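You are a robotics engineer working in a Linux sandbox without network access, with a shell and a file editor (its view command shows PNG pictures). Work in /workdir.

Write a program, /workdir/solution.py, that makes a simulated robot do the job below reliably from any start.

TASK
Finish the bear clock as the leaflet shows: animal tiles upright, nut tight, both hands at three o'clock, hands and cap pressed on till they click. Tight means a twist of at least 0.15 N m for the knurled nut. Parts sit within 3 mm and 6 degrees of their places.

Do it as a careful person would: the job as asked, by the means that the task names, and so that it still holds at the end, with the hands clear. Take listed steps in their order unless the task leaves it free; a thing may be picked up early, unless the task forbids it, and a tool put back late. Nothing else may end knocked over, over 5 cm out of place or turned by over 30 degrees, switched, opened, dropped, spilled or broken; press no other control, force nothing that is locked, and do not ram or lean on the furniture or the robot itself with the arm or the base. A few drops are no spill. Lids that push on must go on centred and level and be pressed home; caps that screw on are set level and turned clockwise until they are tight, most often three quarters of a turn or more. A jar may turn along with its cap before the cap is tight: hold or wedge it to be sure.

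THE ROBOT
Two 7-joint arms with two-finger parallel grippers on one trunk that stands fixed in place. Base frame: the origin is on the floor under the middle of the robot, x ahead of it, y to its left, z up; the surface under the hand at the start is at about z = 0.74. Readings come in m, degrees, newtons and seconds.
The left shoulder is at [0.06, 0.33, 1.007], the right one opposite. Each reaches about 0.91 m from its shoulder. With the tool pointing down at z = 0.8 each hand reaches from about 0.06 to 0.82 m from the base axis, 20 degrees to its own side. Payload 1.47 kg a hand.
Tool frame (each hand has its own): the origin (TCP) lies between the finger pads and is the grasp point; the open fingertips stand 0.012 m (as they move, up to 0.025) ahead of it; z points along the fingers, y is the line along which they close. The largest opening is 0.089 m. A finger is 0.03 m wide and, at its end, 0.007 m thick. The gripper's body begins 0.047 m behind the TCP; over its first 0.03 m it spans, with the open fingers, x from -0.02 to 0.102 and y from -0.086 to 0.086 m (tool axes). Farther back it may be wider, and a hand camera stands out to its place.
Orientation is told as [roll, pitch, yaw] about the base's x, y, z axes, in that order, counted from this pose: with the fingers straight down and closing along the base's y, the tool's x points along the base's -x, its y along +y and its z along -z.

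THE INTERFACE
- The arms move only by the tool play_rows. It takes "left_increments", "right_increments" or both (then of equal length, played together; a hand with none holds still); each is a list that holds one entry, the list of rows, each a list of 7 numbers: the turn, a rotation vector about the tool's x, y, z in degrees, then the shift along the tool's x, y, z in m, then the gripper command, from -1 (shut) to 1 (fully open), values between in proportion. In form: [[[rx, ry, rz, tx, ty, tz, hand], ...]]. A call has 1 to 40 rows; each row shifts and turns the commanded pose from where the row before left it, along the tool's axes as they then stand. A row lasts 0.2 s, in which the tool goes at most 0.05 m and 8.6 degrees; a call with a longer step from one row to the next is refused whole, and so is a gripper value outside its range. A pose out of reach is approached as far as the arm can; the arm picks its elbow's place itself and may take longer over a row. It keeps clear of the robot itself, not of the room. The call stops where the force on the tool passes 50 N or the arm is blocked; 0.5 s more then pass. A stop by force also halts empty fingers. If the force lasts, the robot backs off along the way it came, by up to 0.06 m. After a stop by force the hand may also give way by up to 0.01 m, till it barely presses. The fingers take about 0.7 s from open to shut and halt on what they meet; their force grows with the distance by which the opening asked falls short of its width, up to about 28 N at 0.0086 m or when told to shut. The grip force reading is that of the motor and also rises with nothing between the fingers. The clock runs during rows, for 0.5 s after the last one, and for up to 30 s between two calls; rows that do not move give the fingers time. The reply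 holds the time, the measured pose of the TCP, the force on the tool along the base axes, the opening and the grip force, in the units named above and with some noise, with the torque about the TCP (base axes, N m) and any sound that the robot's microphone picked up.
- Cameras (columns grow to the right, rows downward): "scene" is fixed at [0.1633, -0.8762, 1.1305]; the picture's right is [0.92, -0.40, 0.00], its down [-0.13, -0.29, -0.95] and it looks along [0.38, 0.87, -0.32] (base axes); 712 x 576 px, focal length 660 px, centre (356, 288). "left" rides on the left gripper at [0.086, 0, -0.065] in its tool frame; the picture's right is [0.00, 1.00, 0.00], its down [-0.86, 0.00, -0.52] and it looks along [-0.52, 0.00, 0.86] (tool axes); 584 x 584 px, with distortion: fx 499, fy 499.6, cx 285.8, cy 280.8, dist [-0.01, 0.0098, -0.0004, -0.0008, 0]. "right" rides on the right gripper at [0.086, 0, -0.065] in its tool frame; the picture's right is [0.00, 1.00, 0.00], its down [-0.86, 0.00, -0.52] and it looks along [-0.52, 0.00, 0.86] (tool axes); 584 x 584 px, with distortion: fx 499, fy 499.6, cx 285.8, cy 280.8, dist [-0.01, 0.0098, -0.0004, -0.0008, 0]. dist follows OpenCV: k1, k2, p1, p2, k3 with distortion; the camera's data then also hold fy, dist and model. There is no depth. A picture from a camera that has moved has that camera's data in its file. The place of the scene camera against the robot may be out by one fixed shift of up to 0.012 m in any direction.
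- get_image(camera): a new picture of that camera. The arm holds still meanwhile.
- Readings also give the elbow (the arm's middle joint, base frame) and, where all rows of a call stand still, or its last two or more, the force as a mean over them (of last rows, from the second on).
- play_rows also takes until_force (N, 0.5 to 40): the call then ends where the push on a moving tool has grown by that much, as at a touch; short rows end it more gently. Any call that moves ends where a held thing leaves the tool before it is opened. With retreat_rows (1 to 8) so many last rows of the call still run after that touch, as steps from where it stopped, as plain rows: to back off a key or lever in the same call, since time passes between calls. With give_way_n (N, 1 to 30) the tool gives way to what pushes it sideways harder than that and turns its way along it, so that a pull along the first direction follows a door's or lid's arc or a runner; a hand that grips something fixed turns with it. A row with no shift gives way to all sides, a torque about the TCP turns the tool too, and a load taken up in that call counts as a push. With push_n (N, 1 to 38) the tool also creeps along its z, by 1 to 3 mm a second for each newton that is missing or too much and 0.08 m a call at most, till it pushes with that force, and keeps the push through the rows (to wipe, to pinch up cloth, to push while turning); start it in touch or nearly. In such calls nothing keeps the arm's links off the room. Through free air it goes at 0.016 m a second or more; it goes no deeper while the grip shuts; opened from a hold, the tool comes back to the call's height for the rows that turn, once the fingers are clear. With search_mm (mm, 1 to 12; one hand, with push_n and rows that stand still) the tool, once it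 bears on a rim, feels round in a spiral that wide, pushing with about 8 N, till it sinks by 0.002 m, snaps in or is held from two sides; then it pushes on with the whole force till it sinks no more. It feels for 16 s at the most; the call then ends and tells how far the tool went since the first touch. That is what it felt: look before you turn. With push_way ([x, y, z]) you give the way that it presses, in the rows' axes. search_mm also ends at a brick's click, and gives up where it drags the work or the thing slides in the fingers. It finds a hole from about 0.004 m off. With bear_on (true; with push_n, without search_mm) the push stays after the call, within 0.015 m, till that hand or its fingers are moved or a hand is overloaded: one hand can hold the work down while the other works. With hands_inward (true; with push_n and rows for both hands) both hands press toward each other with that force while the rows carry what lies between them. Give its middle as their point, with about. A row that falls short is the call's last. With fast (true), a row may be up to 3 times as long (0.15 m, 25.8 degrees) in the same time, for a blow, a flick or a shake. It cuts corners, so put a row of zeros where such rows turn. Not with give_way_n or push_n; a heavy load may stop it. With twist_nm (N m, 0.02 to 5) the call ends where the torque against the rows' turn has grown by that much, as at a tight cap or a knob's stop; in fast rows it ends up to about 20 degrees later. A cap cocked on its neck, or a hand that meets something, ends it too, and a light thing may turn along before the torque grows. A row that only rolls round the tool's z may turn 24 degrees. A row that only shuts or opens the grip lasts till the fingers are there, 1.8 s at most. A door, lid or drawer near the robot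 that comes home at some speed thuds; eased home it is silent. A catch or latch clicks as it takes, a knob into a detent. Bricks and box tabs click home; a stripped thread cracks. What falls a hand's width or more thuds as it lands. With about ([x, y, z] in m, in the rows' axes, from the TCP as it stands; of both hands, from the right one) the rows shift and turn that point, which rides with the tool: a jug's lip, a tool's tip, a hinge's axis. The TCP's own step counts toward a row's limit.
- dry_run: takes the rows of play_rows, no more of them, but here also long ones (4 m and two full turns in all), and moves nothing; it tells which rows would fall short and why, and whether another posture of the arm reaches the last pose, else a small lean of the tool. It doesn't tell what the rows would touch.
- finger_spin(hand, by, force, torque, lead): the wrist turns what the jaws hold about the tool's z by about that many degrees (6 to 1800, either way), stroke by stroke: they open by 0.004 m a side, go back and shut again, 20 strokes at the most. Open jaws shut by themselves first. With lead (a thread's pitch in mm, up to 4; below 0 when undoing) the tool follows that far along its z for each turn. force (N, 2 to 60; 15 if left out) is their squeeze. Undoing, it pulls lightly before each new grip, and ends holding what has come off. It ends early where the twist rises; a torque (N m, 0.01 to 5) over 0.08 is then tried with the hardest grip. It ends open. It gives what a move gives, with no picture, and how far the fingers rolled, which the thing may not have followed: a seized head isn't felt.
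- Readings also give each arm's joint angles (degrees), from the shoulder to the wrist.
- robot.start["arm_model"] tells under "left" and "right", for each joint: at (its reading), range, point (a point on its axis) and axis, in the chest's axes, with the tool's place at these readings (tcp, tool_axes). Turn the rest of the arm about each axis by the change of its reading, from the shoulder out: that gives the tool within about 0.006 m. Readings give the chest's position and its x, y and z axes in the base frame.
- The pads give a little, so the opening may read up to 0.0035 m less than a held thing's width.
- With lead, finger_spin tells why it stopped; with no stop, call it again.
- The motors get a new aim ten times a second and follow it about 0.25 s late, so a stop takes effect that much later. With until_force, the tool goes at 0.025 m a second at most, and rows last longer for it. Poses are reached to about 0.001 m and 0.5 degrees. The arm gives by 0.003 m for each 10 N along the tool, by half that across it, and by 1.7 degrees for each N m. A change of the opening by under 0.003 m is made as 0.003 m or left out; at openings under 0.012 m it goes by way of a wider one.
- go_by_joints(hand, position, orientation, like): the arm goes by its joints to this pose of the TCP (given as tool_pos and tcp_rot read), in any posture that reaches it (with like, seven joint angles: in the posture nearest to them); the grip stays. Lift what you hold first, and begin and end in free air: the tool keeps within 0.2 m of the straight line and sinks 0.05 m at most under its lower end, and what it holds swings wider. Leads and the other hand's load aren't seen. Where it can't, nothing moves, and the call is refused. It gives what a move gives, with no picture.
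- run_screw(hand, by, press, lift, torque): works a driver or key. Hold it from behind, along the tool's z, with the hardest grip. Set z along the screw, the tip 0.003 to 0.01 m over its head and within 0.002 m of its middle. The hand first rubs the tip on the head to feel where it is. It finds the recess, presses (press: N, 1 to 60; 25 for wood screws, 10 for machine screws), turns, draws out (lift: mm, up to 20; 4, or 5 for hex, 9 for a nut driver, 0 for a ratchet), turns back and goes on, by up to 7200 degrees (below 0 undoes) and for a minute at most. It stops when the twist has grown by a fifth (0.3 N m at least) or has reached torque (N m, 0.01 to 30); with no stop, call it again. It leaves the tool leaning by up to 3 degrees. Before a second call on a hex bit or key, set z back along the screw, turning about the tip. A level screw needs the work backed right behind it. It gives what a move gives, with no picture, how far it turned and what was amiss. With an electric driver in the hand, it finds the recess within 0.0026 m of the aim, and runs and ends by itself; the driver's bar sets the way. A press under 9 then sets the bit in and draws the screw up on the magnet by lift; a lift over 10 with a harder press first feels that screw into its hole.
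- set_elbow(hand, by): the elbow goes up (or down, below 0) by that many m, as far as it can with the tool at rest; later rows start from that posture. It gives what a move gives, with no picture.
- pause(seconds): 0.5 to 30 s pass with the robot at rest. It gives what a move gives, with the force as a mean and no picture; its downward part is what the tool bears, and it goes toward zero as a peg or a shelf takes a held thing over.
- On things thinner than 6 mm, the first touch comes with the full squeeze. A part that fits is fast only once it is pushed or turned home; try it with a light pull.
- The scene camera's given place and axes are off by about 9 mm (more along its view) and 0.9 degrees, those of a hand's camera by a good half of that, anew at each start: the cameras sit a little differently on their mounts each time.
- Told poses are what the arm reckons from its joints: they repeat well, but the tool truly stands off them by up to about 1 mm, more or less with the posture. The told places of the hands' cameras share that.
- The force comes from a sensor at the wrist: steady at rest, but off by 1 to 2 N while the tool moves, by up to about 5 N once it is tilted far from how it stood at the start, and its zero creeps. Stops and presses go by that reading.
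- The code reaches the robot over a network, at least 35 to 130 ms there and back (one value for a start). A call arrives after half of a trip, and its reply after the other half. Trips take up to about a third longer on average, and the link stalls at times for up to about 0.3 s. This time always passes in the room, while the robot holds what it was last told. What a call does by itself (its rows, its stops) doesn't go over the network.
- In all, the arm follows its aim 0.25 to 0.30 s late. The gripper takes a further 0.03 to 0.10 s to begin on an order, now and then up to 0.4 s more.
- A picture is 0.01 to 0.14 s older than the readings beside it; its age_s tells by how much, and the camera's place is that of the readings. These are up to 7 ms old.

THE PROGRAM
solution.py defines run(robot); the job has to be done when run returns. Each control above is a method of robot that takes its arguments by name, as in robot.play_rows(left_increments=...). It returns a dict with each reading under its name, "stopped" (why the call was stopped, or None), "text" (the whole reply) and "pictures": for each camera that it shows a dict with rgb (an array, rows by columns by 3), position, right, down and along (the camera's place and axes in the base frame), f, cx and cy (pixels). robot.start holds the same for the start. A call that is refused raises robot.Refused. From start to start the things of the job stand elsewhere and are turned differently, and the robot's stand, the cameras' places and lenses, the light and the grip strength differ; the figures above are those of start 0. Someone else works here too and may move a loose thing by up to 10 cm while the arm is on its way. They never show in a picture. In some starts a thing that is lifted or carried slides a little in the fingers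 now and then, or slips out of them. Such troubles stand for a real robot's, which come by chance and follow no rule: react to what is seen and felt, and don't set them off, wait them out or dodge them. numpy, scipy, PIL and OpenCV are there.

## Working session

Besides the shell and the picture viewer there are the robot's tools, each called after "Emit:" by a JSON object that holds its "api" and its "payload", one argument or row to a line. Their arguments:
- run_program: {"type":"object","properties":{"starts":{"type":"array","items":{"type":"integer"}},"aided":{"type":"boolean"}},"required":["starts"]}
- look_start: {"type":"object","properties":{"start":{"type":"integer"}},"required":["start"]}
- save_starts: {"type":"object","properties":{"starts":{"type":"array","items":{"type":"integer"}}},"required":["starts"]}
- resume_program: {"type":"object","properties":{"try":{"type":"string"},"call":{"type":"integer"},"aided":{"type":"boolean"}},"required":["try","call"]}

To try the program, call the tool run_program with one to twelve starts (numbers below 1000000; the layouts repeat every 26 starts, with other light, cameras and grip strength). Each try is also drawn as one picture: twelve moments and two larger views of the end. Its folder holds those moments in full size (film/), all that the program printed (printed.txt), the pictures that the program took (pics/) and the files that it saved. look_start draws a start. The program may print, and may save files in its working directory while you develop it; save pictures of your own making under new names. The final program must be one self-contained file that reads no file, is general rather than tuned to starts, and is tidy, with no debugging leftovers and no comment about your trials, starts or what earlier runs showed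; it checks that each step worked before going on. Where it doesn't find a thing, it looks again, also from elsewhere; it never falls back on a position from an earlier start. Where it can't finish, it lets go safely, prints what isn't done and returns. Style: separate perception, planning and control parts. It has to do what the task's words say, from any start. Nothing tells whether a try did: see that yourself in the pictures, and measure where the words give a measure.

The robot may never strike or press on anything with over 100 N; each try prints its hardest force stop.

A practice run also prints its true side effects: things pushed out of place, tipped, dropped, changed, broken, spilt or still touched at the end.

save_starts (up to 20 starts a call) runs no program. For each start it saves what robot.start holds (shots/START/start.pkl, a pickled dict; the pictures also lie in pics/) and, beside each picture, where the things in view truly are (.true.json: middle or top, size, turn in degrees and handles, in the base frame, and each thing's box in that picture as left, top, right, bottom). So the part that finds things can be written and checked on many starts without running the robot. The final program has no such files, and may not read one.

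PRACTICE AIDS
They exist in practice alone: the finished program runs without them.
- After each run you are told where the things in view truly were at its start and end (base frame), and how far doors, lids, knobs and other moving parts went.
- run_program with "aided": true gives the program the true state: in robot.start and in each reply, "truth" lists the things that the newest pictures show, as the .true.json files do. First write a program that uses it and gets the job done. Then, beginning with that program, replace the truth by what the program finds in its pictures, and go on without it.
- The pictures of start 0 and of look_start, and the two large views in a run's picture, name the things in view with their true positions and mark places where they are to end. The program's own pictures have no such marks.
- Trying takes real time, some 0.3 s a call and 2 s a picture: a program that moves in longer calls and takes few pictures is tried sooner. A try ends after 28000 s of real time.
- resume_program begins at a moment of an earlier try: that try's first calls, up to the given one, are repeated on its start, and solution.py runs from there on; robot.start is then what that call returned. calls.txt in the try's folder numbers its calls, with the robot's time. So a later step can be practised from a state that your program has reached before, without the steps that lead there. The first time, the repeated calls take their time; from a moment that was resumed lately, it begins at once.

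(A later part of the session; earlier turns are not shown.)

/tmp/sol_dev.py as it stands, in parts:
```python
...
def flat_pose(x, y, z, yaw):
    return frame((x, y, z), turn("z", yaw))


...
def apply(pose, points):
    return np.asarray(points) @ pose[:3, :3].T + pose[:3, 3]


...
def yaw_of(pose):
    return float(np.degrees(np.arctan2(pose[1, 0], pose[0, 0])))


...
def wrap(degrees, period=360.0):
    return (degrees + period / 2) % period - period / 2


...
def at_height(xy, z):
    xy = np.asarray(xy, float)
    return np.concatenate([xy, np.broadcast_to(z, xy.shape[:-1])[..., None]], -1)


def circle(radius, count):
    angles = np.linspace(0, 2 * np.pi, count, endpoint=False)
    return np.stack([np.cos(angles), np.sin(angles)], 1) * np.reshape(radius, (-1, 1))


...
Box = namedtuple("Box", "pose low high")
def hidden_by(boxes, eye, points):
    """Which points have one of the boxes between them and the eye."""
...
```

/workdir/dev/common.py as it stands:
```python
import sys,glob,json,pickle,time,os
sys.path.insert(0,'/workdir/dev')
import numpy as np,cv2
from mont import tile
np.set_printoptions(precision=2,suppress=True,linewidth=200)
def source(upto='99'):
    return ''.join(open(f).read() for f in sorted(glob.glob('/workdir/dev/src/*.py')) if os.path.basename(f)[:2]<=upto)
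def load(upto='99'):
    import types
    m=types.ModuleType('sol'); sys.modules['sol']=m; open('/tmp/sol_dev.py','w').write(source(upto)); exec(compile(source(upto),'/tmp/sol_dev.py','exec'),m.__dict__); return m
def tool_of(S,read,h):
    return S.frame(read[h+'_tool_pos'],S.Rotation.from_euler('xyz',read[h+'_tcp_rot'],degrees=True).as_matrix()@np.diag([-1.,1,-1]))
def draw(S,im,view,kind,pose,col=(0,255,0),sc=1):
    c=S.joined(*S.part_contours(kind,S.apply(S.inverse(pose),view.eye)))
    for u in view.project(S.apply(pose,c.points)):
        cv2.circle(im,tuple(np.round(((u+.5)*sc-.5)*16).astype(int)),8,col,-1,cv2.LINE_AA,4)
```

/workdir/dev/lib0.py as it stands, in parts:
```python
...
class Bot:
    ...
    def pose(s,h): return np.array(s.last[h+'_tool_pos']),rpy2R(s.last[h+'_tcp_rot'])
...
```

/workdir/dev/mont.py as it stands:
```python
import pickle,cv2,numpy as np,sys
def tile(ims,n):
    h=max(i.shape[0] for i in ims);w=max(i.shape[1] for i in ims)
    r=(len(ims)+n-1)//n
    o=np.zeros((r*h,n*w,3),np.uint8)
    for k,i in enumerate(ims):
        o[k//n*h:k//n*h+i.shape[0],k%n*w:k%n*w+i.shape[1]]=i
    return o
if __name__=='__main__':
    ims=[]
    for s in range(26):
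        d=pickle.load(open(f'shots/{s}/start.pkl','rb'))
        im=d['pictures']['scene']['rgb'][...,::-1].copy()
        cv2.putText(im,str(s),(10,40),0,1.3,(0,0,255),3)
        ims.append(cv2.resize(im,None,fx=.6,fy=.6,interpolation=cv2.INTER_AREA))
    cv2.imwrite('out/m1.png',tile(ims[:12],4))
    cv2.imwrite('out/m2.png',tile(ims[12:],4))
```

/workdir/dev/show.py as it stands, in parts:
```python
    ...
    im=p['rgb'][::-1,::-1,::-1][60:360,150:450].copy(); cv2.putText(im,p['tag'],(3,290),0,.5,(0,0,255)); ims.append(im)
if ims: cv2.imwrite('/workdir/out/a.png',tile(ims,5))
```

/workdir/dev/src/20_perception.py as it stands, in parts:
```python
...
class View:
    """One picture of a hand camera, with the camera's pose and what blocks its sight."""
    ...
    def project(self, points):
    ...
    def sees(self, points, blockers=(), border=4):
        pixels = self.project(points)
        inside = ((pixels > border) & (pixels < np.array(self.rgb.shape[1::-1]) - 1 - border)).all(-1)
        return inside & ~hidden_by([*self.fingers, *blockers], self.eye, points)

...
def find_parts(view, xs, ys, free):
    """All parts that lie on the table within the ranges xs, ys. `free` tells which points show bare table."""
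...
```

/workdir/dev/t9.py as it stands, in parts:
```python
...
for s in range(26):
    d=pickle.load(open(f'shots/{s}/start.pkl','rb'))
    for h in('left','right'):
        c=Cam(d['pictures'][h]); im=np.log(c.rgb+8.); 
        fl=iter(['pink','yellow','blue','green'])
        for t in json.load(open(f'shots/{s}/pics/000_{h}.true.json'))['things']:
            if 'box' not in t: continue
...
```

View /workdir/start0/pics/000_scene.png

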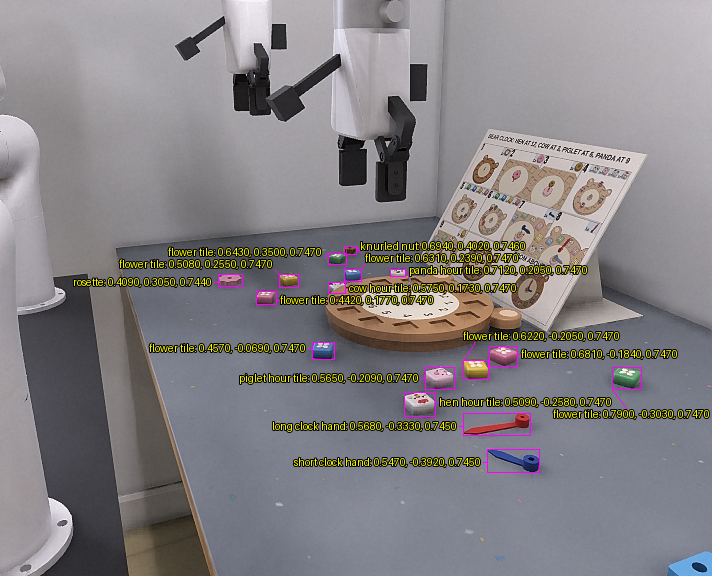

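```bash
cd /workdir; python - <<'E'
import pickle,json,glob
for f in ['runs/007_start0/pics.pkl','runs/008_start0/pics.pkl','runs/009_start0/pics.pkl']:
    P=pickle.load(open(f,'rb')); print(f,[(i,p['hand'][0],p['tag']) for i,p in enumerate(P)])
for f in glob.glob('shots/0/pics/*.true.json'):
    print(f); d=json.load(open(f)); 
    for t in (d if isinstance(d,list) else d.get('things',d)): print('  ',json.dumps(t)[:200])
E
```

```text
runs/007_start0/pics.pkl [(0, 'l', 'grip -90 0.089'), (1, 'l', 'grip -90 0.04'), (2, 'l', 'grip -90 0.015'), (3, 'l', 'grip 180 0.089'), (4, 'l', 'grip 180 0.04'), (5, 'l', 'grip 180 0.015'), (6, 'l', 'top'), (7, 'l', 'hover'), (8, 'l', 'top'), (9, 'l', 'hover'), (10, 'l', 'top'), (11, 'l', 'hover'), (12, 'l', 'top'), (13, 'l', 'hover'), (14, 'l', 'top'), (15, 'l', 'hover'), (16, 'l', 'top'), (17, 'l', 'hover'), (18, 'l', 'top'), (19, 'l', 'hover'), (20, 'l', 'top'), (21, 'l', 'hover'), (22, 'l', 'top'), (23, 'r', 'top'), (24, 'r', 'hover'), (25, 'r', 'top'), (26, 'r', 'hover'), (27, 'r', 'top'), (28, 'r', 'hover'), (29, 'r', 'top'), (30, 'r', 'hover')]
runs/008_start0/pics.pkl [(0, 'l', 'grip'), (1, 'l', 'over'), (2, 'l', 'down'), (3, 'l', 'after'), (4, 'l', 'grip'), (5, 'l', 'over'), (6, 'l', 'down'), (7, 'l', 'spin'), (8, 'l', 'spin')]
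runs/009_start0/pics.pkl [(0, 'l', 'in'), (1, 'l', 'in'), (2, 'l', 'after'), (3, 'r', 'held'), (4, 'r', 'over'), (5, 'r', 'down'), (6, 'r', 'pushed'), (7, 'r', 'after'), (8, 'r', 'held'), (9, 'r', 'over'), (10, 'r', 'down'), (11, 'r', 'pushed'), (12, 'r', 'after')]
shots/0/pics/000_scene.true.json
   {"name": "cow hour tile", "centre": [0.575, 0.173, 0.747], "size": [0.029, 0.029, 0.014], "yaw": -2.0, "tilt": 0, "foot_top_z": [0.74, 0.754], "box": [328, 282, 345, 293]}
   {"name": "flower tile", "centre": [0.457, -0.069, 0.747], "size": [0.029, 0.029, 0.014], "yaw": -120.0, "tilt": 0, "foot_top_z": [0.74, 0.754], "box": [312, 342, 334, 359]}
   {"name": "flower tile", "centre": [0.442, 0.177, 0.747], "size": [0.029, 0.029, 0.014], "yaw": -118.0, "tilt": 0, "foot_top_z": [0.74, 0.754], "box": [256, 291, 276, 304]}
   {"name": "hen hour tile", "centre": [0.509, -0.258, 0.747], "size": [0.029, 0.029, 0.014], "yaw": -179.0, "tilt": 0, "foot_top_z": [0.74, 0.754], "box": [404, 392, 435, 416]}
   {"name": "flower tile", "centre": [0.508, 0.255, 0.747], "size": [0.029, 0.029, 0.014], "yaw": -86.0, "tilt": 0, "foot_top_z": [0.74, 0.754], "box": [279, 274, 298, 287]}
   {"name": "piglet hour tile", "centre": [0.565, -0.209, 0.747], "size": [0.029, 0.029, 0.014], "yaw": -86.0, "tilt": 0, "foot_top_z": [0.74, 0.754], "box": [425, 367, 454, 389]}
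   {"name": "flower tile", "centre": [0.643, 0.35, 0.747], "size": [0.029, 0.029, 0.014], "yaw": -49.0, "tilt": 0, "foot_top_z": [0.74, 0.754], "box": [328, 253, 346, 264]}
   {"name": "flower tile", "centre": [0.622, -0.205, 0.747], "size": [0.029, 0.029, 0.014], "yaw": 162.0, "tilt": 0, "foot_top_z": [0.74, 0.754], "box": [463, 360, 488, 379]}
   {"name": "panda hour tile", "centre": [0.712, 0.205, 0.747], "size": [0.029, 0.029, 0.014], "yaw": -118.0, "tilt": 0, "foot_top_z": [0.74, 0.754], "box": [390, 269, 405, 276]}
   {"name": "flower tile", "centre": [0.681, -0.184, 0.747], "size": [0.029, 0.029, 0.014], "yaw": -75.0, "tilt": 0, "foot_top_z": [0.74, 0.754], "box": [489, 346, 517, 366]}
   {"name": "flower tile", "centre": [0.631, 0.239, 0.747], "size": [0.029, 0.029, 0.014], "yaw": -101.0, "tilt": 0, "foot_top_z": [0.74, 0.754], "box": [344, 269, 361, 281]}
   {"name": "flower tile", "centre": [0.79, -0.303, 0.747], "size": [0.029, 0.029, 0.014], "yaw": -151.0, "tilt": 0, "foot_top_z": [0.74, 0.754], "box": [612, 367, 641, 389]}
   {"name": "rosette", "centre": [0.409, 0.305, 0.744], "size": [0.043, 0.043, 0.009], "yaw": 23.0, "tilt": 0, "foot_top_z": [0.74, 0.749], "box": [218, 274, 242, 286]}
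   {"name": "knurled nut", "centre": [0.694, 0.402, 0.746], "size": [0.025, 0.025, 0.012], "yaw": -102.0, "tilt": 0, "foot_top_z": [0.74, 0.752], "box": [344, 246, 356, 254]}
   {"name": "short clock hand", "centre": [0.547, -0.392, 0.745], "size": [0.058, 0.016, 0.01], "yaw": 119.0, "tilt": 0, "foot_top_z": [0.74, 0.75], "box": [487, 449, 539, 472]}
   {"name": "long clock hand", "centre": [0.568, -0.333, 0.745], "size": [0.016, 0.082, 0.01], "yaw": 83.0, "tilt": 0, "foot_top_z": [0.74, 0.75], "box": [463, 413, 530, 435]}
shots/0/pics/000_right.true.json
   {"name": "cow hour tile", "centre": [0.575, 0.173, 0.747], "size": [0.029, 0.029, 0.014], "yaw": -2.0, "tilt": 0, "foot_top_z": [0.74, 0.754]}
   {"name": "flower tile", "centre": [0.457, -0.069, 0.747], "size": [0.029, 0.029, 0.014], "yaw": -120.0, "tilt": 0, "foot_top_z": [0.74, 0.754], "box": [505, 119, 568, 176]}
   {"name": "flower tile", "centre": [0.442, 0.177, 0.747], "size": [0.029, 0.029, 0.014], "yaw": -118.0, "tilt": 0, "foot_top_z": [0.74, 0.754]}
   {"name": "hen hour tile", "centre": [0.509, -0.258, 0.747], "size": [0.029, 0.029, 0.014], "yaw": -179.0, "tilt": 0, "foot_top_z": [0.74, 0.754], "box": [236, 197, 278, 240]}
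   {"name": "flower tile", "centre": [0.508, 0.255, 0.747], "size": [0.029, 0.029, 0.014], "yaw": -86.0, "tilt": 0, "foot_top_z": [0.74, 0.754]}
   {"name": "piglet hour tile", "centre": [0.565, -0.209, 0.747], "size": [0.029, 0.029, 0.014], "yaw": -86.0, "tilt": 0, "foot_top_z": [0.74, 0.754], "box": [303, 264, 342, 304]}
   {"name": "flower tile", "centre": [0.643, 0.35, 0.747], "size": [0.029, 0.029, 0.014], "yaw": -49.0, "tilt": 0, "foot_top_z": [0.74, 0.754]}
   {"name": "flower tile", "centre": [0.622, -0.205, 0.747], "size": [0.029, 0.029, 0.014], "yaw": 162.0, "tilt": 0, "foot_top_z": [0.74, 0.754], "box": [304, 322, 346, 363]}
   {"name": "panda hour tile", "centre": [0.712, 0.205, 0.747], "size": [0.029, 0.029, 0.014], "yaw": -118.0, "tilt": 0, "foot_top_z": [0.74, 0.754]}
   {"name": "flower tile", "centre": [0.681, -0.184, 0.747], "size": [0.029, 0.029, 0.014], "yaw": -75.0, "tilt": 0, "foot_top_z": [0.74, 0.754], "box": [326, 376, 363, 413]}
   {"name": "flower tile", "centre": [0.631, 0.239, 0.747], "size": [0.029, 0.029, 0.014], "yaw": -101.0, "tilt": 0, "foot_top_z": [0.74, 0.754]}
   {"name": "flower tile", "centre": [0.79, -0.303, 0.747], "size": [0.029, 0.029, 0.014], "yaw": -151.0, "tilt": 0, "foot_top_z": [0.74, 0.754], "box": [205, 456, 242, 488]}
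   {"name": "rosette", "centre": [0.409, 0.305, 0.744], "size": [0.043, 0.043, 0.009], "yaw": 23.0, "tilt": 0, "foot_top_z": [0.74, 0.749]}
   {"name": "knurled nut", "centre": [0.694, 0.402, 0.746], "size": [0.025, 0.025, 0.012], "yaw": -102.0, "tilt": 0, "foot_top_z": [0.74, 0.752]}
   {"name": "short clock hand", "centre": [0.547, -0.392, 0.745], "size": [0.058, 0.016, 0.01], "yaw": 119.0, "tilt": 0, "foot_top_z": [0.74, 0.75], "box": [54, 244, 118, 287]}
   {"name": "long clock hand", "centre": [0.568, -0.333, 0.745], "size": [0.016, 0.082, 0.01], "yaw": 83.0, "tilt": 0, "foot_top_z": [0.74, 0.75], "box": [155, 239, 178, 331]}
shots/0/pics/000_left.true.json
   {"name": "cow hour tile", "centre": [0.575, 0.173, 0.747], "size": [0.029, 0.029, 0.014], "yaw": -2.0, "tilt": 0, "foot_top_z": [0.74, 0.754], "box": [271, 255, 304, 290]}
   {"name": "flower tile", "centre": [0.457, -0.069, 0.747], "size": [0.029, 0.029, 0.014], "yaw": -120.0, "tilt": 0, "foot_top_z": [0.74, 0.754], "box": [-21, 121, 7, 169]}
   {"name": "flower tile", "centre": [0.442, 0.177, 0.747], "size": [0.029, 0.029, 0.014], "yaw": -118.0, "tilt": 0, "foot_top_z": [0.74, 0.754], "box": [270, 100, 317, 151]}
   {"name": "hen hour tile", "centre": [0.509, -0.258, 0.747], "size": [0.029, 0.029, 0.014], "yaw": -179.0, "tilt": 0, "foot_top_z": [0.74, 0.754]}
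   {"name": "flower tile", "centre": [0.508, 0.255, 0.747], "size": [0.029, 0.029, 0.014], "yaw": -86.0, "tilt": 0, "foot_top_z": [0.74, 0.754], "box": [367, 184, 404, 223]}
   {"name": "piglet hour tile", "centre": [0.565, -0.209, 0.747], "size": [0.029, 0.029, 0.014], "yaw": -86.0, "tilt": 0, "foot_top_z": [0.74, 0.754]}
   {"name": "flower tile", "centre": [0.643, 0.35, 0.747], "size": [0.029, 0.029, 0.014], "yaw": -49.0, "tilt": 0, "foot_top_z": [0.74, 0.754], "box": [446, 313, 486, 350]}
   {"name": "flower tile", "centre": [0.622, -0.205, 0.747], "size": [0.029, 0.029, 0.014], "yaw": 162.0, "tilt": 0, "foot_top_z": [0.74, 0.754]}
   {"name": "panda hour tile", "centre": [0.712, 0.205, 0.747], "size": [0.029, 0.029, 0.014], "yaw": -118.0, "tilt": 0, "foot_top_z": [0.74, 0.754], "box": [301, 367, 336, 401]}
   {"name": "flower tile", "centre": [0.681, -0.184, 0.747], "size": [0.029, 0.029, 0.014], "yaw": -75.0, "tilt": 0, "foot_top_z": [0.74, 0.754]}
   {"name": "flower tile", "centre": [0.631, 0.239, 0.747], "size": [0.029, 0.029, 0.014], "yaw": -101.0, "tilt": 0, "foot_top_z": [0.74, 0.754], "box": [338, 305, 374, 339]}
   {"name": "flower tile", "centre": [0.79, -0.303, 0.747], "size": [0.029, 0.029, 0.014], "yaw": -151.0, "tilt": 0, "foot_top_z": [0.74, 0.754]}
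   {"name": "rosette", "centre": [0.409, 0.305, 0.744], "size": [0.043, 0.043, 0.009], "yaw": 23.0, "tilt": 0, "foot_top_z": [0.74, 0.749], "box": [435, 48, 496, 109]}
   {"name": "knurled nut", "centre": [0.694, 0.402, 0.746], "size": [0.025, 0.025, 0.012], "yaw": -102.0, "tilt": 0, "foot_top_z": [0.74, 0.752], "box": [492, 358, 521, 377]}
   {"name": "short clock hand", "centre": [0.547, -0.392, 0.745], "size": [0.058, 0.016, 0.01], "yaw": 119.0, "tilt": 0, "foot_top_z": [0.74, 0.75]}
   {"name": "long clock hand", "centre": [0.568, -0.333, 0.745], "size": [0.016, 0.082, 0.01], "yaw": 83.0, "tilt": 0, "foot_top_z": [0.74, 0.75]}
```

```bash
cd /workdir; cat > dev/t11.py <<'E'
from common import *
S=load('20')
B=[(.634,.009),(.583,.107),(.645,.067),(.611,-.047),(.683,.107),(.679,.071),(.685,.101),(.673,-.029),(.707,.079),(.627,-.039),(.651,.083),(.583,.057),(.629,.073),(.679,-.103),(.607,-.063),(.607,.023),(.585,.039),(.619,-.051),(.643,-.063),(.673,-.089),(.621,-.067),(.625,.009),(.689,.011),(.683,-.047),(.585,-.099),(.685,.007)]
NM={'cow hour tile':'cow','hen hour tile':'hen','piglet hour tile':'piglet','panda hour tile':'panda','flower tile':'flower','rosette':'rosette','knurled nut':'nut','short clock hand':'short','long clock hand':'long','centre cap':'cap'}
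ims=[];tot=0;miss=0
for s in (range(26) if len(sys.argv)<2 else map(int,sys.argv[1:])):
    d=pickle.load(open(f'shots/{s}/start.pkl','rb'))
    for h in('left','right'):
        T=json.load(open(f'shots/{s}/pics/000_{h}.true.json')); T=T if isinstance(T,list) else T['things']
        v=S.View(d['pictures'][h],np.eye(4),tool_of(S,d,h),.089)
        c=S.flat_pose(*B[s],.77,0)
        bl=[S.Box(c,(-.14,-.14,-.03),(.14,.14,0)),S.Box(c,(.14,-.3,-.03),(.4,.3,.02))]
        def free(p): return (np.linalg.norm(p[...,:2]-B[s],axis=-1)>.15)&~S.hidden_by(bl[1:],v.eye,p)
        t=time.time(); F=S.find_parts(v,(B[s][0]-.38,B[s][0]+.38),(B[s][1]-.56,B[s][1]+.6),free); t=time.time()-t
        out=[]; used=set()
        for th in T:
            if 'box' not in th or th['name'] not in NM: continue
            b=th['box']
            if min(b)<4 or max(b)>580: continue
            P=np.array(th['centre']); 
            if not v.sees(P+S.at_height(S.circle(.02,8),0)).all() or not free(P): continue
            tot+=1
            m=[(np.linalg.norm(S.apply(f.pose,(f.kind.blade/2-.004 if f.kind.blade else 0,0,0))[:2]-P[:2]),i) for i,f in enumerate(F) if NM[th['name']] in f.kind.name]
            if m and min(m)[0]<.016:
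                f=F[min(m)[1]]; used.add(min(m)[1])
                off=0 if f.kind is S.SHORT_HAND else 90
                e=S.wrap(S.yaw_of(f.pose)-th['yaw']-off,f.kind.symmetry or 1)
                if abs(e)>4 or f.quality<.55: out.append(f'{f.kind.name} yaw {e:.0f} q{f.quality:.2f}')
            else: out.append('MISS '+th['name']); miss+=1
        for i,f in enumerate(F):
            if i not in used and not any(np.linalg.norm(np.array(th['centre'][:2])-f.pose[:2,3])<.04 and NM.get(th['name'],'?') in f.kind.name for th in T): out.append(f'extra {f.kind.name} {f.pose[:2,3]} q{f.quality:.2f}')
        print(s,h,len(F),f'{t:.1f}s',out)
        im=cv2.resize(d['pictures'][h]['rgb'][...,::-1].copy(),None,fx=1.5,fy=1.5,interpolation=cv2.INTER_CUBIC)
        for f in F:
            draw(S,im,v,f.kind,f.pose,sc=1.5); cv2.putText(im,f.kind.name[:6],tuple((v.project(f.pose[:3,3])*1.5+25).astype(int)),0,.5,(0,255,255),1)
        ims.append(im)
print(tot,miss)
cv2.imwrite('out/a.png',tile(ims[:4],2))
E
python dev/t11.py
```

```text
0 left 8 0.7s ['extra cap [0.84 0.36] q0.92']
0 right 8 1.1s []
1 left 6 0.6s []
1 right 7 1.1s []
2 left 8 0.6s ['extra cap [0.81 0.43] q0.95']
2 right 8 1.0s []
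3 left 8 0.6s ['extra cap [0.64 0.32] q0.95']
3 right 6 1.0s []
4 left 7 0.6s ['MISS rosette', 'extra cap [0.59 0.48] q0.95']
4 right 6 1.1s []
5 left 6 0.5s ['MISS panda hour tile', 'extra cow tile [0.81 0.23] q0.50']
5 right 0 0.4s []
6 left 7 0.5s []
6 right 8 1.1s []
7 left 6 0.5s ['extra cap [0.73 0.26] q0.90']
7 right 7 0.9s []
8 left 3 0.5s ['extra cap [0.76 0.48] q0.97']
8 right 7 1.1s []
9 left 8 0.6s ['extra cap [0.75 0.15] q0.98']
9 right 8 1.1s []
10 left 6 0.5s ['extra cap [0.74 0.43] q0.90']
10 right 7 1.1s []
11 left 8 0.6s ['extra cap [0.64 0.44] q0.95']
11 right 7 0.8s ['green flower tile yaw -5 q0.55']
12 left 7 0.5s []
12 right 7 1.1s []
13 left 7 0.6s []
13 right 7 1.1s ['MISS flower tile']
14 left 7 0.6s ['extra cap [0.65 0.34] q0.95']
14 right 5 0.9s ['MISS flower tile']
15 left 7 0.5s ['extra cap [0.62 0.41] q0.93']
15 right 7 1.1s []
16 left 8 0.6s ['extra cap [0.77 0.42] q0.95']
16 right 5 0.8s []
17 left 8 0.6s ['extra cap [0.7  0.29] q0.95']
17 right 4 0.5s []
18 left 8 0.6s ['extra cap [0.71 0.18] q0.97']
18 right 7 1.1s ['MISS long clock hand']
19 left 7 0.5s ['extra cap [0.78 0.23] q0.97']
19 right 7 1.0s []
20 left 1 0.4s ['extra cap [0.66 0.34] q0.93']
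20 right 8 1.0s []
21 left 6 0.5s []
21 right 7 1.0s []
22 left 7 0.5s []
22 right 7 1.0s []
23 left 7 0.5s []
23 right 5 1.1s ['MISS flower tile']
24 left 6 0.6s ['extra cap [0.65 0.2 ] q0.92']
24 right 7 1.1s ['MISS flower tile']
25 left 8 0.6s ['extra cap [0.74 0.39] q0.92']
25 right 8 1.1s []
329 7
```

```bash
cd /workdir; sed -i 's/cv2.imwrite(.out\/a.png.,tile(ims\[:4\],2))/cv2.imwrite("out\/a.png",tile(ims[:4],2)); pickle.dump(ims,open("\/tmp\/ims.pkl","wb"))/' dev/t11.py; python dev/t11.py 4 5 13 14 18 23 24 20 >/dev/null; python - <<'E'
import sys; sys.path.insert(0,'dev')
from common import *
I=pickle.load(open('/tmp/ims.pkl','rb'))
cv2.imwrite('out/a.png',cv2.resize(tile([I[i] for i in(0,2,5,7,9,11,13,3,14)],3),None,fx=.66,fy=.66,interpolation=cv2.INTER_AREA))
E
```

```text
(no output)
```

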